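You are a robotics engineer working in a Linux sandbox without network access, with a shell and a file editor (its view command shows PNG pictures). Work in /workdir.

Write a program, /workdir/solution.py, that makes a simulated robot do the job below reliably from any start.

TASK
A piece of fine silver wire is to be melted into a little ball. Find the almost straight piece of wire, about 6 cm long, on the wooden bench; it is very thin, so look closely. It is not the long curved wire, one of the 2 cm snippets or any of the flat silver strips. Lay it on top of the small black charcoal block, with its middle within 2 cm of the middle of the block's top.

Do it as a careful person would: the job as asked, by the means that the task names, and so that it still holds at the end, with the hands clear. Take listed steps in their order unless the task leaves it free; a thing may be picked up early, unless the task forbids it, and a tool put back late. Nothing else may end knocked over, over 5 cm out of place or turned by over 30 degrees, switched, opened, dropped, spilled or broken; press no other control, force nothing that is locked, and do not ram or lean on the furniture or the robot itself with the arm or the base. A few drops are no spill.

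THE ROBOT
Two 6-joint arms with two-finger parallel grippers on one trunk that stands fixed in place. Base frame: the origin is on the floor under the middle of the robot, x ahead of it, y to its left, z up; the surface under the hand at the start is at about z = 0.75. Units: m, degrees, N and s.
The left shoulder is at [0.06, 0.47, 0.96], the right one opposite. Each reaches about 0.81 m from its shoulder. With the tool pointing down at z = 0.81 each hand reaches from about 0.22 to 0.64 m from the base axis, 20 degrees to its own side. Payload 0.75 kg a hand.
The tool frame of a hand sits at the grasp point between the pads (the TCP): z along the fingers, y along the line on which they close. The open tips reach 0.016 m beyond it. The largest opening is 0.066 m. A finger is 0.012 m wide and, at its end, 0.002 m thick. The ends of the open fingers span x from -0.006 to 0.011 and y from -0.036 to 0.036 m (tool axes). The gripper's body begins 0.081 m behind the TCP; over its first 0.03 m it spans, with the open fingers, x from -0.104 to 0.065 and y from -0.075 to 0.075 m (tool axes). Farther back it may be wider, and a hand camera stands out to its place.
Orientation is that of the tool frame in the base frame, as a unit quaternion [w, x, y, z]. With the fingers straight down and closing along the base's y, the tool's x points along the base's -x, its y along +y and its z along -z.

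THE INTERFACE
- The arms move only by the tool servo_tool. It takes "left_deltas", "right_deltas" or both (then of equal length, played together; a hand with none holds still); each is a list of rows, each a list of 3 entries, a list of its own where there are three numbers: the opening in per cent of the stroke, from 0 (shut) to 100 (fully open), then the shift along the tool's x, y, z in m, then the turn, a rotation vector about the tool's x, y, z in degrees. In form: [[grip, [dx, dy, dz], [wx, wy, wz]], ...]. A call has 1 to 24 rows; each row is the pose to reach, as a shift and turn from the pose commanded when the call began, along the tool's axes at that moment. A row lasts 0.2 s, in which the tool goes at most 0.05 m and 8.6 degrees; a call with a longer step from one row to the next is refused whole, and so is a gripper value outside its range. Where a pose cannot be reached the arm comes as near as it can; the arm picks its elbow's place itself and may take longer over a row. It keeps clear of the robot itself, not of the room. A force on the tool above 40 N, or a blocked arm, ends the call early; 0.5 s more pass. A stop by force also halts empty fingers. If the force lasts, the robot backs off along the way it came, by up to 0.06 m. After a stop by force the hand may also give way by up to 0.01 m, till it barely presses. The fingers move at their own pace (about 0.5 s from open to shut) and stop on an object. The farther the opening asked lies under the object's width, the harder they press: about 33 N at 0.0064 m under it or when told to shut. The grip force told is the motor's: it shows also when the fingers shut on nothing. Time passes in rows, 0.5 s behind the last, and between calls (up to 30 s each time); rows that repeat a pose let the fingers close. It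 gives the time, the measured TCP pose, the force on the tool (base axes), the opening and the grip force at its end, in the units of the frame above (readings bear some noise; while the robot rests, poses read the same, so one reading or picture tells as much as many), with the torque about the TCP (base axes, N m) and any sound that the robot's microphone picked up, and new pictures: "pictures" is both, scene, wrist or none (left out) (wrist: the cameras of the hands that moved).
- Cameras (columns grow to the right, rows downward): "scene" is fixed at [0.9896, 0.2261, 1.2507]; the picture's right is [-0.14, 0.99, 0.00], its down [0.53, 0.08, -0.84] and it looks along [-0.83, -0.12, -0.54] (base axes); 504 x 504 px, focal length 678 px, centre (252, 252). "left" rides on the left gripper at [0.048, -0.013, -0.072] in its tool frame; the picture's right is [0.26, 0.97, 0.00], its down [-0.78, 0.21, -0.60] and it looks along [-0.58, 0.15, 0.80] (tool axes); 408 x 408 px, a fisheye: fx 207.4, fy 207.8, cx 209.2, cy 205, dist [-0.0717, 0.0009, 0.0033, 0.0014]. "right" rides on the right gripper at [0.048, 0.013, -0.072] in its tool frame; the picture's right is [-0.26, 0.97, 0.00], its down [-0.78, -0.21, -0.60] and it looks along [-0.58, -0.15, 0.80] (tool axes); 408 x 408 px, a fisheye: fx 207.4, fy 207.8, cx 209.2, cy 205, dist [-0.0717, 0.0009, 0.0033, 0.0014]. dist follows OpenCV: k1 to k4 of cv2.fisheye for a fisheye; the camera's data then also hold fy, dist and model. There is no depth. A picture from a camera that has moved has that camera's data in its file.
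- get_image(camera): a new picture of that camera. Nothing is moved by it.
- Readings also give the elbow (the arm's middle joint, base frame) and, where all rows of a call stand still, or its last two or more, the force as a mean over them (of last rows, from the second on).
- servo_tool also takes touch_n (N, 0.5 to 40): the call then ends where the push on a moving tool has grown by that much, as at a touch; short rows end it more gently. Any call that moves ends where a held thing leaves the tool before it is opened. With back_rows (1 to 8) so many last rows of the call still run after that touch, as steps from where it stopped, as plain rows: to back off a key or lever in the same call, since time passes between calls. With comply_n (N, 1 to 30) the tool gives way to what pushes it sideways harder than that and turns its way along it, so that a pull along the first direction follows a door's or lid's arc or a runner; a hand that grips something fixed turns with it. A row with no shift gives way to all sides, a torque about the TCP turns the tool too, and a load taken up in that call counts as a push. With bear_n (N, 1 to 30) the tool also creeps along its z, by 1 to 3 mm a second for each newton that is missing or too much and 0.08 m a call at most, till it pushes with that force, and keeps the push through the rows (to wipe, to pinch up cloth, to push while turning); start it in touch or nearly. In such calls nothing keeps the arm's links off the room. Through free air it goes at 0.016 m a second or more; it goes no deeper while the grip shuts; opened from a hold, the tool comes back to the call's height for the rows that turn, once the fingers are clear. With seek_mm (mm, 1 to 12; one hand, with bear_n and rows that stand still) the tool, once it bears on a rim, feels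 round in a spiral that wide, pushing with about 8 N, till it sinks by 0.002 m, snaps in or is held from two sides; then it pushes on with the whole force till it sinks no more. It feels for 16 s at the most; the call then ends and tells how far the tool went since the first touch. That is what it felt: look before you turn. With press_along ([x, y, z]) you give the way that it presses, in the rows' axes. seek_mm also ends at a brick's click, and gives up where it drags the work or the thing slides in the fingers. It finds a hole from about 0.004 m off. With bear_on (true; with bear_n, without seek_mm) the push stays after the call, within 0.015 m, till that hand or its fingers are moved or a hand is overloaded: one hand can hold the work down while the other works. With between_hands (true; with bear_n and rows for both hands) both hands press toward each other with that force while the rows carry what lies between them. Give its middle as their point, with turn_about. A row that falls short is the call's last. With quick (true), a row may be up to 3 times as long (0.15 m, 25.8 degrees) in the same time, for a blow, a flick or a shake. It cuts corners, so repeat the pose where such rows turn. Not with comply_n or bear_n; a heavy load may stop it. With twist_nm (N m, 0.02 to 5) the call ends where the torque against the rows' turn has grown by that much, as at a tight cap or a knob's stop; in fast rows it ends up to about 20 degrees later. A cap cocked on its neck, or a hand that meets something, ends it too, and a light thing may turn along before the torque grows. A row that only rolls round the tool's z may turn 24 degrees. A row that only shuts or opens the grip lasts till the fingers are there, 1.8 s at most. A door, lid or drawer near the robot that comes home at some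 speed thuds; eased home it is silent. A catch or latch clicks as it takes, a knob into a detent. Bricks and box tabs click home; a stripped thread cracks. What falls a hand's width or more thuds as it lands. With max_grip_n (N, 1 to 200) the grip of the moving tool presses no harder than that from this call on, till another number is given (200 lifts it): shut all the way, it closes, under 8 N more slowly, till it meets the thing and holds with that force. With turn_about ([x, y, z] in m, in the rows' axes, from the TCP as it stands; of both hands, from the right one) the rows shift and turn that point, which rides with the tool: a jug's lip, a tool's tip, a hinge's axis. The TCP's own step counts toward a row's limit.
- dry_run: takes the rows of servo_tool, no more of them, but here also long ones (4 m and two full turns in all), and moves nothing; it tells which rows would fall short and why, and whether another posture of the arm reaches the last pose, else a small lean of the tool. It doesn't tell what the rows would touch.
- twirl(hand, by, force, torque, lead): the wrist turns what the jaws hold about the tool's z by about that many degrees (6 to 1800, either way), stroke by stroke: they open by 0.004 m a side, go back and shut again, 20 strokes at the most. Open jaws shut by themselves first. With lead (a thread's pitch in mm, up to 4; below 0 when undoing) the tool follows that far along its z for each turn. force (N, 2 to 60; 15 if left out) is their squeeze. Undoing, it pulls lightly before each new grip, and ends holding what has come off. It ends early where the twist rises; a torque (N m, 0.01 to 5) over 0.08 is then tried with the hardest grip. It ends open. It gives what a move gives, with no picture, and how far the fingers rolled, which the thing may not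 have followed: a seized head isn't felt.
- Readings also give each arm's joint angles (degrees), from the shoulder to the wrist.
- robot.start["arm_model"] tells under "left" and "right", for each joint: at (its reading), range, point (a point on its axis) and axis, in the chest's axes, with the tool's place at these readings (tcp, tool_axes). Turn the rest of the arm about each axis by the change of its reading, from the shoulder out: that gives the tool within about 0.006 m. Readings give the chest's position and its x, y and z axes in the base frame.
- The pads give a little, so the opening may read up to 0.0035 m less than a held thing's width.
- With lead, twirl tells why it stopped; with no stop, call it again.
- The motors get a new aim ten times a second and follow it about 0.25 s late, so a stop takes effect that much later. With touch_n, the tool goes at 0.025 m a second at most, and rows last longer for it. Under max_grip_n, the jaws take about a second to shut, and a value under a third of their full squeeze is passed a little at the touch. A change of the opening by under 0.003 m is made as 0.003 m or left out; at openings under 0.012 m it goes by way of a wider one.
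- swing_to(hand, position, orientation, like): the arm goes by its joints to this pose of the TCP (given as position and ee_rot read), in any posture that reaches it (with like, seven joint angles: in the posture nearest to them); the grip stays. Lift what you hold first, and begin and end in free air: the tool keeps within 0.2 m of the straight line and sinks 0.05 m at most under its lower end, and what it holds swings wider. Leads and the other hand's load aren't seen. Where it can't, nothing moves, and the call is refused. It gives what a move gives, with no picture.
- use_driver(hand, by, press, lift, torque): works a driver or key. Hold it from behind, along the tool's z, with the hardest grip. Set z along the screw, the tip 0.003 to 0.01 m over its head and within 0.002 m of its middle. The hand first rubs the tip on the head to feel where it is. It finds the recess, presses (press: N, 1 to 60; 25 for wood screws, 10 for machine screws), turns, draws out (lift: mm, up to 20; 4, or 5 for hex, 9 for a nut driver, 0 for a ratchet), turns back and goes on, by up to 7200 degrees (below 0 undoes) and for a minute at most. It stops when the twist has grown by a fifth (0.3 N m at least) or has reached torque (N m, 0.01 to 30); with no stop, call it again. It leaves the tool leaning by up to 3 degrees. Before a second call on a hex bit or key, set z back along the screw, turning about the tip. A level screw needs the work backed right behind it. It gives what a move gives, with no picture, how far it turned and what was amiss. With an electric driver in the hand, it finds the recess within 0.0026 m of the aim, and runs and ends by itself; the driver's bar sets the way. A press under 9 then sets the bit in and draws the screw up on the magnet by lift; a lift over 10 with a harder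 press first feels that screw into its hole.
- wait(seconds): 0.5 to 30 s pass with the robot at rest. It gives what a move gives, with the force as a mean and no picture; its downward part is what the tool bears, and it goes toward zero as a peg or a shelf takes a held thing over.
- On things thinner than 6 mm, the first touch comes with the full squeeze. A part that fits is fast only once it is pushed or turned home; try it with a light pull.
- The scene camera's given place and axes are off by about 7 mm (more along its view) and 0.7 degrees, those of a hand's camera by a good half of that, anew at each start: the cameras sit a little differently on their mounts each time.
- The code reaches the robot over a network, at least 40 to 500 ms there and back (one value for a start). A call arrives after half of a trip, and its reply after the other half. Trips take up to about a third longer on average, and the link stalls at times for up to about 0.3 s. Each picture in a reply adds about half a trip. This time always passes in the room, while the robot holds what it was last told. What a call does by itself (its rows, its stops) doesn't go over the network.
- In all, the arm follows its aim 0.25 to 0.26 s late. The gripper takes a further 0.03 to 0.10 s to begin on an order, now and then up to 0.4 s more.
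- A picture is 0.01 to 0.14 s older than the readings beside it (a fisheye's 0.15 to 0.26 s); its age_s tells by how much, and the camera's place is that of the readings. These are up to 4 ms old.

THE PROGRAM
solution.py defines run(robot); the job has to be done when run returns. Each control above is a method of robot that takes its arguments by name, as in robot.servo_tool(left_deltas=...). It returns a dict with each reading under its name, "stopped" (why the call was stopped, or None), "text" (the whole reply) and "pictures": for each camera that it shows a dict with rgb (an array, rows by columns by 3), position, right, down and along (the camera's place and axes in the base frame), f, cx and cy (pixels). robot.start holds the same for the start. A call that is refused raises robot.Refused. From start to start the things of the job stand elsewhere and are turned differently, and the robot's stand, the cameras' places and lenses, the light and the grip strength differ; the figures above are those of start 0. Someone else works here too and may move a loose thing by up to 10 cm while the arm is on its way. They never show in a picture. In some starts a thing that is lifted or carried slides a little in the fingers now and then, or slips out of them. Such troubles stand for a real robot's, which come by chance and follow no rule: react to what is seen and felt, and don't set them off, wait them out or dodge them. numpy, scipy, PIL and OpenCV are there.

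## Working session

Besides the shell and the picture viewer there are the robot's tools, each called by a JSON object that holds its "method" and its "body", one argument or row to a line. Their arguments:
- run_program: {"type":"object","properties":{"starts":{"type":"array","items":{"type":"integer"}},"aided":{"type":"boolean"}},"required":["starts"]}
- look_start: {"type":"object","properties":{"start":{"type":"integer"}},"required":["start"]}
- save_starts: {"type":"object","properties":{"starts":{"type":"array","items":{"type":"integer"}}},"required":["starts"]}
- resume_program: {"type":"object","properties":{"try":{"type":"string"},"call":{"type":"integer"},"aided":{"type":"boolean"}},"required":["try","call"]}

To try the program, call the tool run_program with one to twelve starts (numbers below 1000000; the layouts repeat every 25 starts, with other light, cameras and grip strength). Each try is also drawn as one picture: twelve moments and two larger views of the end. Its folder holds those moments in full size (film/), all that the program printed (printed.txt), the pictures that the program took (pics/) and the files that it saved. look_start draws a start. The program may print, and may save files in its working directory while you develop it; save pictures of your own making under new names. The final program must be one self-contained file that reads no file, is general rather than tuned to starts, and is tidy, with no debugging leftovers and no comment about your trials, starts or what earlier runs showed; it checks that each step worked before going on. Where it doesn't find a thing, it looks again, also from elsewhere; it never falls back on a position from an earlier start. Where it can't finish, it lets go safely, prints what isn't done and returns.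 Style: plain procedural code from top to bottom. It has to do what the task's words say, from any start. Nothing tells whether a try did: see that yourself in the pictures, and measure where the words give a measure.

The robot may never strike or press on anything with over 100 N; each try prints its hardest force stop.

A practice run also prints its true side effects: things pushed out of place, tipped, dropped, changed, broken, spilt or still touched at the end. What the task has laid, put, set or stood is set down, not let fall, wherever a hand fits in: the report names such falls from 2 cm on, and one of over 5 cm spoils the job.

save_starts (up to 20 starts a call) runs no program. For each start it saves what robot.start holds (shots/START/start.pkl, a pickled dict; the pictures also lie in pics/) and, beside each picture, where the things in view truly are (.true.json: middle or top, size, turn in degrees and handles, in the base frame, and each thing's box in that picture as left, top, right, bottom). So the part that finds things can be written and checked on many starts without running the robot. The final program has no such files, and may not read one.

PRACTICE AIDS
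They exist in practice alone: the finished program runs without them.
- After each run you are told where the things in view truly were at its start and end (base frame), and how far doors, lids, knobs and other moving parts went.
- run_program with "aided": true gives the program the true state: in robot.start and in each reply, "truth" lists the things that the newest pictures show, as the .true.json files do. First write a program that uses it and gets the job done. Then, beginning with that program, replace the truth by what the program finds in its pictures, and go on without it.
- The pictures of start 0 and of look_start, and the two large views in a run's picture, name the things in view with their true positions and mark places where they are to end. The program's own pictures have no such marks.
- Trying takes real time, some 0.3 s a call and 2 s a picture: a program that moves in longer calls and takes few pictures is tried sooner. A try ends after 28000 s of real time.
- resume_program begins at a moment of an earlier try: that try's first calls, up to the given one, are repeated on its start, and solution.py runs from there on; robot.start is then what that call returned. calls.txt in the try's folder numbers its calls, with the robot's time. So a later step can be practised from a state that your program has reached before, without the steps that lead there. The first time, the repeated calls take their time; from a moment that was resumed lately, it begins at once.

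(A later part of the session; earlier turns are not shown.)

{"method": "run_program", "body": {
  "starts": [32,0,8,9,11,12,10],
  "aided": true
}}

```text
start 32: the program ran to its end; ended at 493 s after 296 calls; force stops 0; side effects: none; picture: runs/050_start32/film.png
truly, at the start (base frame, m): charcoal block middle [0.495, 0.158, 0.76], turned 25.0 degrees; soldering block middle [0.409, 0.556, 0.786], turned -69.0 degrees; long silver offcut middle [0.38, 0.331, 0.75], turned -90.0 degrees; third hand jaw middle [0.58, 0.439, 0.826], turned to -0.0 degrees (shut 0.0, open 10.0); brass tweezers arm middle [0.439, 0.327, 0.755], turned to -0.0 degrees (shut 0.0, open 4.0); soldering board middle [0.451, 0.565, 0.771], turned -90.0 degrees; brass tweezers middle [0.44, 0.321, 0.755], turned 46.0 degrees; silver bezel strip middle [0.328, 0.304, 0.751], turned -90.0 degrees; third hand arm middle [0.59, 0.401, 0.818], turned to 0.0 degrees (shut -25.0, open 50.0); first silver bezel strip bend middle [0.336, 0.286, 0.75], turned to 0.0 degrees (shut 0.0, open 80.0); wire rack middle [0.443, 0.576, 0.757], turned -90.0 degrees; second silver bezel strip bend middle [0.345, 0.27, 0.75], turned to 0.0 degrees (shut 0.0, open 80.0); soldering pick middle [0.434, 0.277, 0.754], turned 43.0 degrees; clear pot middle [0.332, 0.643, 0.789], turned -90.0 degrees; third silver bezel strip bend middle [0.352, 0.254, 0.751], turned to 0.0 degrees (shut 0.0, open 80.0); third hand swivel middle [0.61, 0.371, 0.818], turned to 0.0 degrees (shut -80.0, open 80.0)
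truly, at the end (base frame, m): short silver wire middle [0.316, 0.192, 0.75], turned -65.0 degrees; charcoal block middle [0.495, 0.158, 0.76], turned 25.0 degrees; fourth silver bezel strip bend middle [0.358, 0.241, 0.752], turned to 0.0 degrees (shut 0.0, open 80.0); third silver bezel strip bend middle [0.352, 0.254, 0.751], turned to 0.0 degrees (shut 0.0, open 80.0); second silver bezel strip bend middle [0.345, 0.27, 0.75], turned to 0.0 degrees (shut 0.0, open 80.0); first long silver wire bend middle [0.418, 0.164, 0.75], turned to -0.0 degrees (shut 0.0, open 80.0); first silver bezel strip bend middle [0.336, 0.286, 0.75], turned to 0.0 degrees (shut 0.0, open 80.0); second long silver wire bend middle [0.415, 0.129, 0.75], turned to -0.0 degrees (shut 0.0, open 80.0); third long silver wire bend middle [0.394, 0.1, 0.75], turned to -0.0 degrees (shut 0.0, open 80.0); silver bezel strip middle [0.328, 0.304, 0.751], turned -90.0 degrees; soldering pick middle [0.434, 0.277, 0.754], turned 43.0 degrees; thin silver offcut middle [0.447, 0.186, 0.75], turned -90.0 degrees; silver star plate middle [0.47, 0.215, 0.75], turned -90.0 degrees; silver star plate middle [0.464, 0.243, 0.75], turned -90.0 degrees; long silver offcut middle [0.38, 0.331, 0.75], turned -90.0 degrees; short silver offcut middle [0.394, 0.328, 0.75], turned -90.0 degrees
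truly, parts that move: third hand jaw turns from 0 (shut) to 10 (open) degrees: -0 at the start, -0 to -0 on the way, -0 at the end; brass tweezers arm turns from 0 (shut) to 4 (open) degrees: -0 at the start, -0 to -0 on the way, -0 at the end; third hand arm turns from -25 (shut) to 50 (open) degrees: 0 at the start, 0 to 0 on the way, 0 at the end; first silver bezel strip bend turns from 0 (shut) to 80 (open) degrees: 0 at the start, 0 to 0 on the way, 0 at the end; second silver bezel strip bend turns from 0 (shut) to 80 (open) degrees: 0 at the start, 0 to 0 on the way, 0 at the end; third silver bezel strip bend turns from 0 (shut) to 80 (open) degrees: 0 at the start, 0 to 0 on the way, 0 at the end; third hand swivel turns from -80 (shut) to 80 (open) degrees: 0 at the start, 0 to 0 on the way, 0 at the end; torch igniter button slides from 0 (shut) to 5 (open) mm: -0 at the start, -0 to -0 on the way, -0 at the end

start 0: the program ran to its end; ended at 573 s after 355 calls; force stops 1, the hardest at 40 N; side effects: none; picture: runs/050_start0/film.png
truly, at the start (base frame, m): short silver wire middle [0.541, 0.146, 0.75], turned -90.0 degrees; charcoal block middle [0.501, 0.057, 0.76], turned 32.0 degrees; torch igniter button middle [0.585, -0.075, 0.897], slid to -0.0 (shut 0.0, open 0.005); torch gas knob middle [0.585, -0.1, 0.875], turned to 0.0 degrees (shut 0.0, open 120.0); third hand jaw middle [0.58, 0.339, 0.826], turned to -0.0 degrees (shut 0.0, open 10.0); third hand arm middle [0.59, 0.301, 0.818], turned to 0.0 degrees (shut -25.0, open 50.0); third hand swivel middle [0.61, 0.271, 0.818], turned to 0.0 degrees (shut -80.0, open 80.0); butane blowtorch middle [0.585, -0.059, 0.821], turned -90.0 degrees; soldering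 block middle [0.408, 0.456, 0.786], turned -69.0 degrees; narrow silver ring middle [0.515, -0.18, 0.756], turned -90.0 degrees; brass tweezers arm middle [0.439, 0.227, 0.755], turned to -0.0 degrees (shut 0.0, open 4.0); blackened silver ring middle [0.51, -0.212, 0.757], turned -90.0 degrees; steel bench block middle [0.35, -0.3, 0.76], turned -86.0 degrees; thin silver offcut middle [0.447, 0.086, 0.75], turned -90.0 degrees; brass tweezers middle [0.44, 0.221, 0.755], turned 46.0 degrees; short silver offcut middle [0.394, 0.228, 0.75], turned -90.0 degrees
truly, at the end (base frame, m): short silver wire middle [0.504, 0.063, 0.77], turned 80.0 degrees; charcoal block middle [0.501, 0.057, 0.76], turned 32.0 degrees; silver star plate middle [0.47, 0.115, 0.75], turned -90.0 degrees; thin silver offcut middle [0.447, 0.086, 0.75], turned -90.0 degrees; silver star plate middle [0.464, 0.144, 0.75], turned -90.0 degrees; butane blowtorch middle [0.585, -0.059, 0.821], turned -90.0 degrees; silver star plate middle [0.486, 0.176, 0.75], turned -90.0 degrees; first long silver wire bend middle [0.424, 0.076, 0.75], turned to -0.0 degrees (shut 0.0, open 80.0); long silver wire middle [0.414, 0.11, 0.75], turned -99.0 degrees; second long silver wire bend middle [0.415, 0.042, 0.75], turned to -0.0 degrees (shut 0.0, open 80.0); soldering pick middle [0.434, 0.177, 0.754], turned 43.0 degrees; third hand swivel middle [0.61, 0.271, 0.818], turned to 0.0 degrees (shut -80.0, open 80.0); lilac case lid middle [0.728, 0.097, 0.822], turned to -0.0 degrees (shut 0.0, open 105.0); brass tweezers middle [0.44, 0.221, 0.755], turned 46.0 degrees; third long silver wire bend middle [0.39, 0.017, 0.75], turned to 0.1 degrees (shut 0.0, open 80.0); brass tweezers arm middle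 [0.439, 0.227, 0.755], turned to -0.0 degrees (shut 0.0, open 4.0)
truly, parts that move: torch igniter button slides from 0 (shut) to 5 (open) mm: -0 at the start, -0 to -0 on the way, -0 at the end; torch gas knob turns from 0 (shut) to 120 (open) degrees: 0 at the start, 0 to 0 on the way, 0 at the end; third hand jaw turns from 0 (shut) to 10 (open) degrees: -0 at the start, -0 to -0 on the way, -0 at the end; third hand arm turns from -25 (shut) to 50 (open) degrees: 0 at the start, 0 to 0 on the way, 0 at the end; third hand swivel turns from -80 (shut) to 80 (open) degrees: 0 at the start, 0 to 0 on the way, 0 at the end; brass tweezers arm turns from 0 (shut) to 4 (open) degrees: -0 at the start, -0 to -0 on the way, -0 at the end; fourth silver bezel strip bend turns from 0 (shut) to 80 (open) degrees: 0 at the start, 0 to 0 on the way, 0 at the end; third silver bezel strip bend turns from 0 (shut) to 80 (open) degrees: 0 at the start, 0 to 0 on the way, 0 at the end
Done: the wire lies on the charcoal block.

start 8: the program ran to its end; ended at 657 s after 389 calls; force stops 0; side effects: none; picture: runs/050_start8/film.png
truly, at the start (base frame, m): short silver wire middle [0.518, 0.155, 0.75], turned -90.0 degrees; charcoal block middle [0.606, 0.094, 0.76], turned -169.0 degrees; torch igniter button middle [0.585, -0.075, 0.897], slid to -0.0 (shut 0.0, open 0.005); torch gas knob middle [0.585, -0.1, 0.875], turned to 0.0 degrees (shut 0.0, open 120.0); butane blowtorch middle [0.585, -0.059, 0.821], turned -90.0 degrees; thin silver offcut middle [0.447, 0.086, 0.75], turned -90.0 degrees; long silver offcut middle [0.38, 0.231, 0.75], turned -90.0 degrees; short silver offcut middle [0.394, 0.228, 0.75], turned -90.0 degrees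; silver bezel strip middle [0.328, 0.204, 0.751], turned -90.0 degrees; brass tweezers arm middle [0.439, 0.227, 0.755], turned to -0.0 degrees (shut 0.0, open 4.0); brass tweezers middle [0.44, 0.221, 0.755], turned 46.0 degrees; first silver bezel strip bend middle [0.336, 0.186, 0.75], turned to 0.0 degrees (shut 0.0, open 80.0); narrow silver ring middle [0.515, -0.18, 0.756], turned -90.0 degrees; second silver bezel strip bend middle [0.345, 0.17, 0.75], turned to 0.0 degrees (shut 0.0, open 80.0); fourth silver bezel strip bend middle [0.358, 0.141, 0.752], turned to 0.0 degrees (shut 0.0, open 80.0); soldering pick middle [0.434, 0.177, 0.754], turned 43.0 degrees
truly, at the end (base frame, m): short silver wire middle [0.398, -0.067, 0.75], turned -175.0 degrees; charcoal block middle [0.606, 0.094, 0.76], turned -169.0 degrees; third hand arm middle [0.592, 0.306, 0.821], turned to -4.7 degrees (shut -25.0, open 50.0); third hand jaw middle [0.586, 0.344, 0.832], turned to -0.0 degrees (shut 0.0, open 10.0); brass tweezers arm middle [0.439, 0.227, 0.755], turned to -0.0 degrees (shut 0.0, open 4.0); silver star plate middle [0.486, 0.176, 0.75], turned -90.0 degrees; brass tweezers middle [0.44, 0.221, 0.755], turned 46.0 degrees; silver star plate middle [0.464, 0.144, 0.75], turned -90.0 degrees; soldering pick middle [0.434, 0.177, 0.754], turned 43.0 degrees; third hand stand middle [0.61, 0.275, 0.781], turned -90.0 degrees; short silver offcut middle [0.394, 0.228, 0.75], turned -90.0 degrees; silver star plate middle [0.47, 0.115, 0.75], turned -90.0 degrees; long silver offcut middle [0.38, 0.231, 0.75], turned -90.0 degrees; thin silver offcut middle [0.447, 0.086, 0.75], turned -90.0 degrees; long silver wire middle [0.403, 0.096, 0.75], turned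 -90.0 degrees; fourth silver bezel strip bend middle [0.358, 0.141, 0.752], turned to 0.0 degrees (shut 0.0, open 80.0)
truly, parts that move: torch igniter button slides from 0 (shut) to 5 (open) mm: -0 at the start, -0 to -0 on the way, -0 at the end; torch gas knob turns from 0 (shut) to 120 (open) degrees: 0 at the start, 0 to 0 on the way, 0 at the end; brass tweezers arm turns from 0 (shut) to 4 (open) degrees: -0 at the start, -0 to -0 on the way, -0 at the end; first silver bezel strip bend turns from 0 (shut) to 80 (open) degrees: 0 at the start, 0 to 0 on the way, 0 at the end; second silver bezel strip bend turns from 0 (shut) to 80 (open) degrees: 0 at the start, 0 to 0 on the way, 0 at the end; fourth silver bezel strip bend turns from 0 (shut) to 80 (open) degrees: 0 at the start, 0 to 0 on the way, 0 at the end; third silver bezel strip bend turns from 0 (shut) to 80 (open) degrees: 0 at the start, 0 to 0 on the way, 0 at the end; third hand jaw turns from 0 (shut) to 10 (open) degrees: -0 at the start, -0 to -0 on the way, -0 at the end
Not done: the wire is not seen to lie on the block; the short wire was not found on the bench

start 9: the program ran to its end; ended at 351 s after 187 calls; force stops 0; side effects: none; picture: runs/050_start9/film.png
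truly, at the start (base frame, m): short silver wire middle [0.52, 0.035, 0.75], turned -90.0 degrees; charcoal block middle [0.595, 0.082, 0.76], turned -176.0 degrees; steel bench block middle [0.35, -0.25, 0.76], turned -86.0 degrees; blackened silver ring middle [0.51, -0.162, 0.757], turned -90.0 degrees; torch gas knob middle [0.585, -0.05, 0.875], turned to 0.0 degrees (shut 0.0, open 120.0); narrow silver ring middle [0.515, -0.13, 0.756], turned -90.0 degrees; torch igniter button middle [0.585, -0.025, 0.897], slid to -0.0 (shut 0.0, open 0.005); silver sheet middle [0.514, -0.22, 0.754], turned -84.0 degrees; felt tray middle [0.54, -0.18, 0.756], turned -90.0 degrees; wide silver ring middle [0.56, -0.13, 0.76], turned -90.0 degrees; silver ingot middle [0.56, -0.18, 0.76], turned -10.0 degrees; brass tweezers middle [0.44, 0.271, 0.755], turned 46.0 degrees; brass tweezers arm middle [0.439, 0.277, 0.755], turned to -0.0 degrees (shut 0.0, open 4.0); butane blowtorch middle [0.585, -0.009, 0.821], turned -90.0 degrees; third hand arm middle [0.59, 0.351, 0.818], turned to 0.0 degrees (shut -25.0, open 50.0); soldering pick middle [0.434, 0.227, 0.754], turned 43.0 degrees
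truly, at the end (base frame, m): short silver wire middle [0.52, 0.035, 0.75], turned -90.0 degrees; charcoal block middle [0.595, 0.082, 0.76], turned -176.0 degrees; first silver bezel strip bend middle [0.336, 0.236, 0.75], turned to 0.0 degrees (shut 0.0, open 80.0); silver bezel strip middle [0.328, 0.254, 0.751], turned -90.0 degrees; second silver bezel strip bend middle [0.345, 0.22, 0.75], turned to 0.0 degrees (shut 0.0, open 80.0); third silver bezel strip bend middle [0.352, 0.204, 0.751], turned to 0.0 degrees (shut 0.0, open 80.0); fourth silver bezel strip bend middle [0.358, 0.191, 0.752], turned to 0.0 degrees (shut 0.0, open 80.0); long silver offcut middle [0.38, 0.281, 0.75], turned -90.0 degrees; short silver offcut middle [0.394, 0.278, 0.75], turned -90.0 degrees; soldering pick middle [0.434, 0.227, 0.754], turned 43.0 degrees; brass tweezers middle [0.44, 0.271, 0.755], turned 46.0 degrees; long silver wire middle [0.403, 0.146, 0.75], turned -90.0 degrees; brass tweezers arm middle [0.439, 0.277, 0.755], turned to -0.0 degrees (shut 0.0, open 4.0); first long silver wire bend middle [0.418, 0.114, 0.75], turned to -0.0 degrees (shut 0.0, open 80.0); silver star plate middle [0.464, 0.193, 0.75], turned -90.0 degrees; thin silver offcut middle [0.447, 0.136, 0.75], turned -90.0 degrees
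truly, parts that move: torch gas knob turns from 0 (shut) to 120 (open) degrees: 0 at the start, 0 to 0 on the way, 0 at the end; torch igniter button slides from 0 (shut) to 5 (open) mm: -0 at the start, -0 to -0 on the way, -0 at the end; brass tweezers arm turns from 0 (shut) to 4 (open) degrees: -0 at the start, -0 to -0 on the way, -0 at the end; third hand arm turns from -25 (shut) to 50 (open) degrees: 0 at the start, 0 to 0 on the way, 0 at the end; third hand jaw turns from 0 (shut) to 10 (open) degrees: -0 at the start, -0 to -0 on the way, -0 at the end; first silver bezel strip bend turns from 0 (shut) to 80 (open) degrees: 0 at the start, 0 to 0 on the way, 0 at the end; second silver bezel strip bend turns from 0 (shut) to 80 (open) degrees: 0 at the start, 0 to 0 on the way, 0 at the end; third silver bezel strip bend turns from 0 (shut) to 80 (open) degrees: 0 at the start, 0 to 0 on the way, 0 at the end
Not done: the wire is not seen to lie on the block; the short wire was not found on the bench

start 11: the program ran to its end; ended at 656 s after 328 calls; force stops 1, the hardest at 40 N; side effects: none; picture: runs/050_start11/film.png
truly, at the start (base frame, m): short silver wire middle [0.446, 0.06, 0.75], turned -90.0 degrees; charcoal block middle [0.578, 0.056, 0.76], turned 2.0 degrees; silver bezel strip middle [0.328, 0.204, 0.751], turned -90.0 degrees; long silver offcut middle [0.38, 0.231, 0.75], turned -90.0 degrees; first silver bezel strip bend middle [0.336, 0.186, 0.75], turned to 0.0 degrees (shut 0.0, open 80.0); short silver offcut middle [0.394, 0.228, 0.75], turned -90.0 degrees; torch igniter button middle [0.585, -0.075, 0.897], slid to -0.0 (shut 0.0, open 0.005); second silver bezel strip bend middle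 [0.345, 0.17, 0.75], turned to 0.0 degrees (shut 0.0, open 80.0); brass tweezers middle [0.44, 0.221, 0.755], turned 46.0 degrees; third silver bezel strip bend middle [0.352, 0.154, 0.751], turned to 0.0 degrees (shut 0.0, open 80.0); brass tweezers arm middle [0.439, 0.227, 0.755], turned to -0.0 degrees (shut 0.0, open 4.0); soldering pick middle [0.434, 0.177, 0.754], turned 43.0 degrees; fourth silver bezel strip bend middle [0.358, 0.141, 0.752], turned to 0.0 degrees (shut 0.0, open 80.0); torch gas knob middle [0.585, -0.1, 0.875], turned to 0.0 degrees (shut 0.0, open 120.0); silver star plate middle [0.464, 0.144, 0.75], turned -90.0 degrees; silver star plate middle [0.486, 0.176, 0.75], turned -90.0 degrees
truly, at the end (base frame, m): short silver wire middle [0.579, 0.053, 0.77], turned -167.0 degrees; charcoal block middle [0.577, 0.057, 0.76], turned 2.0 degrees; torch igniter button middle [0.585, -0.075, 0.897], slid to -0.0 (shut 0.0, open 0.005); lilac case lid middle [0.728, 0.097, 0.822], turned to -0.0 degrees (shut 0.0, open 105.0); torch gas knob middle [0.585, -0.1, 0.875], turned to 0.0 degrees (shut 0.0, open 120.0); butane blowtorch middle [0.585, -0.059, 0.821], turned -90.0 degrees; lilac case middle [0.728, 0.097, 0.784], turned -90.0 degrees; third hand swivel middle [0.61, 0.271, 0.818], turned to 0.0 degrees (shut -80.0, open 80.0); red stone middle [0.475, 0.114, 0.752], turned -60.0 degrees; silver star plate middle [0.47, 0.115, 0.75], turned -90.0 degrees; pink stone middle [0.489, 0.175, 0.752], turned -90.0 degrees; silver star plate middle [0.486, 0.176, 0.75], turned -90.0 degrees; silver star plate middle [0.464, 0.144, 0.75], turned -90.0 degrees; thin silver offcut middle [0.447, 0.086, 0.75], turned -90.0 degrees; third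 hand arm middle [0.59, 0.301, 0.818], turned to 0.0 degrees (shut -25.0, open 50.0); steel heat shield middle [0.711, 0.245, 0.785], turned -90.0 degrees
truly, parts that move: first silver bezel strip bend turns from 0 (shut) to 80 (open) degrees: 0 at the start, 0 to 0 on the way, 0 at the end; torch igniter button slides from 0 (shut) to 5 (open) mm: -0 at the start, -0 to -0 on the way, -0 at the end; second silver bezel strip bend turns from 0 (shut) to 80 (open) degrees: 0 at the start, 0 to 0 on the way, 0 at the end; third silver bezel strip bend turns from 0 (shut) to 80 (open) degrees: 0 at the start, 0 to 0 on the way, 0 at the end; brass tweezers arm turns from 0 (shut) to 4 (open) degrees: -0 at the start, -0 to -0 on the way, -0 at the end; fourth silver bezel strip bend turns from 0 (shut) to 80 (open) degrees: 0 at the start, 0 to 0 on the way, 0 at the end; torch gas knob turns from 0 (shut) to 120 (open) degrees: 0 at the start, 0 to 0 on the way, 0 at the end; third hand jaw turns from 0 (shut) to 10 (open) degrees: -0 at the start, -0 to -0 on the way, -0 at the end
Done: the wire lies on the charcoal block.

start 12: the program ran to its end; ended at 271 s after 171 calls; force stops 0; side effects: none; picture: runs/050_start12/film.png
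truly, at the start (base frame, m): short silver wire middle [0.406, 0.024, 0.751], turned -89.0 degrees; charcoal block middle [0.457, 0.107, 0.76], turned -120.0 degrees; torch igniter button middle [0.585, -0.025, 0.897], slid to -0.0 (shut 0.0, open 0.005); torch gas knob middle [0.585, -0.05, 0.875], turned to 0.0 degrees (shut 0.0, open 120.0); fourth silver bezel strip bend middle [0.358, 0.191, 0.752], turned to 0.0 degrees (shut 0.0, open 80.0); third silver bezel strip bend middle [0.352, 0.204, 0.751], turned to 0.0 degrees (shut 0.0, open 80.0); steel bench block middle [0.35, -0.25, 0.76], turned -86.0 degrees; soldering pick middle [0.434, 0.227, 0.754], turned 43.0 degrees; second silver bezel strip bend middle [0.345, 0.22, 0.75], turned to 0.0 degrees (shut 0.0, open 80.0); first silver bezel strip bend middle [0.336, 0.236, 0.75], turned to 0.0 degrees (shut 0.0, open 80.0); silver bezel strip middle [0.328, 0.254, 0.751], turned -90.0 degrees; brass tweezers middle [0.44, 0.271, 0.755], turned 46.0 degrees; narrow silver ring middle [0.515, -0.13, 0.756], turned -90.0 degrees; first long silver wire bend middle [0.418, 0.114, 0.75], turned to -0.0 degrees (shut 0.0, open 80.0); purple stone middle [0.466, 0.192, 0.752], turned -90.0 degrees; blackened silver ring middle [0.51, -0.162, 0.757], turned -90.0 degrees
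truly, at the end (base frame, m): short silver wire middle [0.461, 0.116, 0.771], turned 86.0 degrees; charcoal block middle [0.457, 0.107, 0.76], turned -120.0 degrees; torch igniter button middle [0.585, -0.025, 0.897], slid to -0.0 (shut 0.0, open 0.005); first long silver wire bend middle [0.415, 0.109, 0.75], turned to 0.0 degrees (shut 0.0, open 80.0); thin silver offcut middle [0.447, 0.136, 0.75], turned -90.0 degrees; torch gas knob middle [0.585, -0.05, 0.875], turned to 0.0 degrees (shut 0.0, open 120.0); long silver wire middle [0.397, 0.139, 0.75], turned -85.0 degrees; red stone middle [0.475, 0.164, 0.752], turned -60.0 degrees; silver star plate middle [0.47, 0.165, 0.75], turned -90.0 degrees; butane blowtorch middle [0.585, -0.009, 0.821], turned -90.0 degrees; opal stone middle [0.468, 0.187, 0.751], turned -90.0 degrees; purple stone middle [0.466, 0.192, 0.752], turned -90.0 degrees; silver star plate middle [0.464, 0.193, 0.75], turned -90.0 degrees; opal stone middle [0.468, 0.198, 0.751], turned -90.0 degrees; soldering pick middle [0.434, 0.227, 0.754], turned 43.0 degrees; fourth silver bezel strip bend middle [0.358, 0.191, 0.752], turned to 0.0 degrees (shut 0.0, open 80.0)
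truly, parts that move: torch igniter button slides from 0 (shut) to 5 (open) mm: -0 at the start, -0 to -0 on the way, -0 at the end; torch gas knob turns from 0 (shut) to 120 (open) degrees: 0 at the start, 0 to 0 on the way, 0 at the end; fourth silver bezel strip bend turns from 0 (shut) to 80 (open) degrees: 0 at the start, 0 to 0 on the way, 0 at the end; third silver bezel strip bend turns from 0 (shut) to 80 (open) degrees: 0 at the start, 0 to 0 on the way, 0 at the end; second silver bezel strip bend turns from 0 (shut) to 80 (open) degrees: 0 at the start, 0 to 0 on the way, 0 at the end; first silver bezel strip bend turns from 0 (shut) to 80 (open) degrees: 0 at the start, 0 to 0 on the way, 0 at the end; first long silver wire bend turns from 0 (shut) to 80 (open) degrees: -0 at the start, -0 to -0 on the way, 0 at the end; brass tweezers arm turns from 0 (shut) to 4 (open) degrees: -0 at the start, -0 to -0 on the way, -0 at the end
Done: the wire lies on the charcoal block.

start 10: the program ran to its end; ended at 291 s after 164 calls; force stops 0; side effects: none; picture: runs/050_start10/film.png
truly, at the start (base frame, m): short silver wire middle [0.404, 0.121, 0.75], turned -90.0 degrees; charcoal block middle [0.537, 0.136, 0.76], turned -84.0 degrees; torch igniter button middle [0.585, -0.025, 0.897], slid to -0.0 (shut 0.0, open 0.005); torch gas knob middle [0.585, -0.05, 0.875], turned to 0.0 degrees (shut 0.0, open 120.0); long silver offcut middle [0.38, 0.281, 0.75], turned -90.0 degrees; short silver offcut middle [0.394, 0.278, 0.75], turned -90.0 degrees; brass tweezers arm middle [0.439, 0.277, 0.755], turned to -0.0 degrees (shut 0.0, open 4.0); brass tweezers middle [0.44, 0.271, 0.755], turned 46.0 degrees; silver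 bezel strip middle [0.328, 0.254, 0.751], turned -90.0 degrees; first silver bezel strip bend middle [0.336, 0.236, 0.75], turned to 0.0 degrees (shut 0.0, open 80.0); soldering pick middle [0.434, 0.227, 0.754], turned 43.0 degrees; second silver bezel strip bend middle [0.345, 0.22, 0.75], turned to 0.0 degrees (shut 0.0, open 80.0); third hand jaw middle [0.58, 0.389, 0.826], turned to -0.0 degrees (shut 0.0, open 10.0); butane blowtorch middle [0.585, -0.009, 0.821], turned -90.0 degrees; third silver bezel strip bend middle [0.352, 0.204, 0.751], turned to 0.0 degrees (shut 0.0, open 80.0); third hand arm middle [0.59, 0.351, 0.818], turned to 0.0 degrees (shut -25.0, open 50.0)
truly, at the end (base frame, m): short silver wire middle [0.538, 0.138, 0.77], turned -114.0 degrees; charcoal block middle [0.537, 0.136, 0.76], turned -84.0 degrees; torch igniter button middle [0.585, -0.025, 0.897], slid to -0.0 (shut 0.0, open 0.005); third hand swivel middle [0.61, 0.321, 0.818], turned to 0.0 degrees (shut -80.0, open 80.0); silver star plate middle [0.47, 0.165, 0.75], turned -90.0 degrees; silver star plate middle [0.487, 0.226, 0.75], turned -90.0 degrees; silver star plate middle [0.464, 0.193, 0.75], turned -90.0 degrees; third hand arm middle [0.59, 0.351, 0.818], turned to 0.0 degrees (shut -25.0, open 50.0); thin silver offcut middle [0.447, 0.136, 0.75], turned -90.0 degrees; lilac case lid middle [0.728, 0.146, 0.822], turned to -0.0 degrees (shut 0.0, open 105.0); soldering pick middle [0.434, 0.227, 0.754], turned 43.0 degrees; torch gas knob middle [0.585, -0.05, 0.875], turned to 0.0 degrees (shut 0.0, open 120.0); brass tweezers middle [0.44, 0.271, 0.755], turned 46.0 degrees; butane blowtorch middle [0.585, -0.009, 0.821], turned -90.0 degrees; first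 long silver wire bend middle [0.418, 0.114, 0.75], turned to -0.0 degrees (shut 0.0, open 80.0); brass tweezers arm middle [0.439, 0.277, 0.755], turned to -0.0 degrees (shut 0.0, open 4.0)
truly, parts that move: torch igniter button slides from 0 (shut) to 5 (open) mm: -0 at the start, -0 to -0 on the way, -0 at the end; torch gas knob turns from 0 (shut) to 120 (open) degrees: 0 at the start, 0 to 0 on the way, 0 at the end; brass tweezers arm turns from 0 (shut) to 4 (open) degrees: -0 at the start, -0 to -0 on the way, -0 at the end; first silver bezel strip bend turns from 0 (shut) to 80 (open) degrees: 0 at the start, 0 to 0 on the way, 0 at the end; second silver bezel strip bend turns from 0 (shut) to 80 (open) degrees: 0 at the start, 0 to 0 on the way, 0 at the end; third hand jaw turns from 0 (shut) to 10 (open) degrees: -0 at the start, -0 to -0 on the way, -0 at the end; third silver bezel strip bend turns from 0 (shut) to 80 (open) degrees: 0 at the start, 0 to 0 on the way, 0 at the end; third hand arm turns from -25 (shut) to 50 (open) degrees: 0 at the start, 0 to 0 on the way, 0 at the end
Done: the wire lies on the charcoal block.
```

```bash
cd /workdir; grep GX runs/050_start32/notes.txt; cat > nt.sh <<'E'
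# compact notes: nt.sh run [from] [count]
sed -e 's/truth (\(\[[^]]*\]\), \([-0-9]*\)\.0, \([0-9]*\))/T\1 \2 \3/' -e 's/, /,/g' -e 's/stroke grip/S/' -e 's/land True//' -e 's/ score//' -e 's/,750\]/]/g' runs/$1/notes.txt | tail -n +${2:-1} | head -n ${3:-200} | cut -c1-120
E
echo == 9; sh nt.sh 050_start9; echo == 8; sh nt.sh 050_start8 1 60
```

```text
GX tilt 0 press 6 turn 18 0.11  err tool xy [-6, 1]
GX tilt 1.5 press 6 turn 18 0.12 flip err tool xy [4, 2]
GX tilt -1.5 press 6 turn 18 0.05  err tool xy [-6, 0]
GX tilt 0 press 14 turn 18 0.17  err tool xy [-4, 2]
GX tilt 0 press 2 turn 18 0.22  err tool xy [-3, 2]
GX tilt 3 press 6 turn 18 0.22  err tool xy [3, 3]
GX tilt -3 press 6 turn 18 -1.30 flip err tool xy [1, 3]
GX tilt 0 press 6 turn 18 0.40  err tool xy [0, 4]
GX tilt 1.5 press 6 turn 18 0.11  err tool xy [3, 1]
GX tilt -1.5 press 6 turn 18 0.27  err tool xy [-6, 4]
GX tilt 0 press 14 turn 18 0.45  err tool xy [-1, 4]
GX tilt 0 press 2 turn 18 0.22  err tool xy [-3, 4]
GX tilt 0 press 22 turn 18 0.78  err tool xy [1, 3]
GX tilt 0 press 22 turn -18 0.44  err tool xy [-3, 2]
== 9
tips [ 7.  -0.6  5. ] 1.4
survey 8 block [594,78] 0 0.54 torch [580,-27] edge 238
guesses 0.44[374,278] 0.44[410,-99] 0.43[262,-1] 0.42[476,273]
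  look [374,274] -94 1 0.20 miss [4,0] -4 T[520,35] -90 0
  look2 [374,274] -94 -1 0.20 miss [4,0] -4 T[520,35] -90 0
  look [409,-141] -81 1 0.22 miss [42,-1] 9 T[520,35] -90 0
  look2 [405,-143] -103 -1 0.19 miss [44,-5] -13 T[520,35] -90 0
  look [258,23] 95 1 0.19 miss [23,6] 10 T[520,35] -90 0
  look2 [255,-9] 86 -1 0.15 miss [-9,6] 1 T[520,35] -90 0
  look [472,266] 40 1 0.50 miss [-7,-3] -2 T[520,35] -90 0
  look2 [472,266] 41 1 0.48 miss [-8,-3] -1 T[520,35] -90 0
survey 8 block [594,77] 0 0.54 torch [582,-25] edge 237
guesses 0.71[514,30] 0.53[439,230] 0.39[582,219] 0.38[445,125]
  look [511,36] -66 -1 0.02 miss [-7,0] 2 T[520,35] -90 0
  look2 [513,30] -67 1 0.42 miss [-1,0] 0 T[520,35] -90 0
  look [442,233] 43 -1 0.11 miss [4,0] 1 T[520,35] -90 0
  look2 [440,231] 43 -1 0.09 miss [1,-1] 1 T[520,35] -90 0
  look [583,210] -83 1 0.23 miss [9,0] 4 T[520,35] -90 0
  look2 [584,209] -84 1 0.26 miss [10,1] 4 T[520,35] -90 0
  look [436,150] -67 -1 0.23 miss [-27,-3] 11 T[520,35] -90 0
  look2 [444,128] -74 -1 0.24 miss [-3,0] 3 T[520,35] -90 0
survey 8 block [592,77] 0 0.51 torch [579,-29] edge 238
guesses 0.50[515,27] 0.46[408,-61] 0.43[259,32] 0.41[301,248]
  look [524,-5] -73 -1 0.13 miss [32,-5] -8 T[520,35] -90 0
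  look2 [513,30] -67 1 0.44 miss [-4,0] -2 T[520,35] -90 0
  look [412,-98] -78 1 0.12 miss [37,4] 12 T[520,35] -90 0
  look2 [413,-100] -77 1 0.13 miss [39,5] 13 T[520,35] -90 0
  look [258,29] -84 -1 0.24 miss [3,-1] 6 T[520,35] -90 0
  look2 [258,28] -84 -1 0.19 miss [4,-1] 6 T[520,35] -90 0
  look [303,210] 100 -1 0.20 miss [-38,-4] 12 T[520,35] -90 0
  look2 [301,229] 94 -1 0.20 miss [-19,-1] 6 T[520,35] -90 0
Not done: the short wire was not found on the bench
== 8
tips [ 2.1  0.7 22.6] 1.3
survey 8 block [612,88] 10 0.49 torch [586,-77] edge 251
guesses 0.87[520,151] 0.47[588,172] 0.44[451,285] 0.38[302,-70]
  look [521,147] -67 1 0.84 miss [4,0] 1 T[518,155] -90 0
  look [521,148] -67 1 0.80 miss [-1,0] 0 T[518,155] -90 0
S 52 tool 23 lean 1 r 0.556  [2,-2,1] to [523,144] -98 n 3
  look [524,149] -71 1 0.61 miss [-7,0] 27 T[522,153] -93 0
  look [524,148] -70 1 0.83 miss [2,0] 0 T[522,153] -93 0
S 52 tool 20 lean 0 r 0.558  [-1,1,2] to [523,147] -105 n 4
  look [527,148] -79 1 0.62 miss [-3,5] 27 T[526,152] -101 0
  look [527,146] -78 1 0.81 miss [2,0] 1 T[526,152] -101 0
S 52 tool 12 lean 0 r 0.563  [1,0,2] to [525,146] -111 n 4
  look [528,148] -85 1 0.48 miss [-2,5] 27 T[527,152] -107 0
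  look2 [528,146] -85 1 0.67 miss [-1,6] 27 T[527,152] -107 0
  look [529,147] -84 1 0.72 miss [0,1] 1 T[527,152] -107 0
S 52 tool 6 lean 0 r 0.564  [1,0,2] to [522,142] -118 n 4
  look [521,141] -111 1 0.72 miss [1,-1] 7 T[520,145] -135 0
S 52 tool -21 lean 0 r 0.564  [2,1,2] to [497,103] -122 n 4
  look [500,105] -118 1 0.77 miss [-1,2] 3 T[499,110] -140 0
S 52 tool -28 lean 0 r 0.567  [-1,0,2] to [478,79] -142 n 4
  look [482,83] -138 1 0.71 miss [-6,0] 5 T[480,86] -160 0
S 52 tool -48 lean 0 r 0.571  [-1,1,2] to [454,45] -135 n 4
  look [456,49] -133 1 0.86 miss [-4,-2] 2 T[455,52] -156 0
S 52 tool -42 lean 0 r 0.576  [0,1,2] to [436,10] -135 n 4
  look [439,12] -135 1 0.63 miss [-4,1] 1 T[439,16] -159 0
S 0 tool -45 lean 10 r 0.592  [1,2,2] to [408,-14] -135 n 4
  look [419,-8] -137 1 0.63 miss [-9,2] -2 T[419,-4] -160 0
S 0 tool -47 lean 16 r 0.594  [-1,2,3] to [389,-27] -137 n 4
  look [409,-14] -138 -1 0.13 miss [-23,4] -1 T[411,-3] -115 180
  look2 [422,-2] -140 1 0.19 miss [-41,5] -4 T[411,-3] -115 180
  look [414,-10] -140 -1 0.25 miss [-29,5] -3 T[411,-3] -115 180
  look2 [414,-10] -139 -1 0.52 miss [-29,5] -2 T[411,-3] -115 180
S 0 tool -48 lean 17 r 0.594  [1,3,3] to [384,-30] -139 n 4
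  look [388,-26] -139 -1 0.70 miss [-3,-1] -1 T[383,-20] -116 180
S 0 tool -49 lean 28 r 0.591  [0,3,2] to [354,-35] -139 n 4
  look [389,-12] -137 -1 0.07 miss [-41,3] 2 T[398,-67] -175 0
  look2 [325,-74] -130 -1 0.05 miss [47,8] 9 T[398,-67] -175 0
  look [378,-100] -80 1 0.21 miss [25,63] 60 T[398,-67] -175 0
  look2 [355,-77] -81 1 0.10 miss [27,30] 58 T[398,-67] -175 0
survey 8 block [613,88] 10 0.52 torch [586,-77] edge 251
guesses 0.82[399,-70] 0.49[473,287] 0.39[433,168] 0.36[375,277]
  look [469,285] -3 -1 0.16 miss [-4,-2] -3 T[398,-67] -175 0
  look2 [461,286] -1 -1 0.09 miss [-12,-1] -1 T[398,-67] -175 0
  look [435,163] 42 -1 0.14 miss [-2,-5] 2 T[398,-67] -175 0
  look2 [430,159] 43 -1 0.14 miss [-8,-5] 3 T[398,-67] -175 0
  look [372,277] -1 -1 0.21 miss [-3,0] -1 T[398,-67] -175 0
  look2 [379,276] -2 1 0.49 miss [4,-1] -2 T[398,-67] -175 0
survey 8 block [614,89] 10 0.49 torch [587,-76] edge 251
guesses 0.72[400,-69] 0.54[272,-21] 0.41[581,183] 0.37[474,207]
  look [269,-30] -93 -1 0.19 miss [9,-3] -3 T[398,-67] -175 0
  look2 [275,-59] -79 1 0.17 miss [38,3] 11 T[398,-67] -175 0
  look [590,152] -91 -1 0.21 miss [31,3] -11 T[398,-67] -175 0
  look2 [587,188] -83 -1 0.16 miss [-4,7] -3 T[398,-67] -175 0
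  look [478,208] 50 -1 0.35 miss [4,-1] 7 T[398,-67] -175 0
  look2 [476,207] 47 -1 0.37 miss [2,-1] 4 T[398,-67] -175 0
survey 8 block [610,87] 10 0.45 torch [587,-78] edge 251
guesses 0.68[396,-72] 0.46[586,183] 0.45[302,-66] 0.44[481,213]
  look [589,166] -86 -1 0.19 miss [17,1] -4 T[398,-67] -175 0
  look2 [587,183] -84 -1 0.21 miss [0,1] -1 T[398,-67] -175 0
  look [303,-69] -89 -1 0.21 miss [3,1] 1 T[398,-67] -175 0
```

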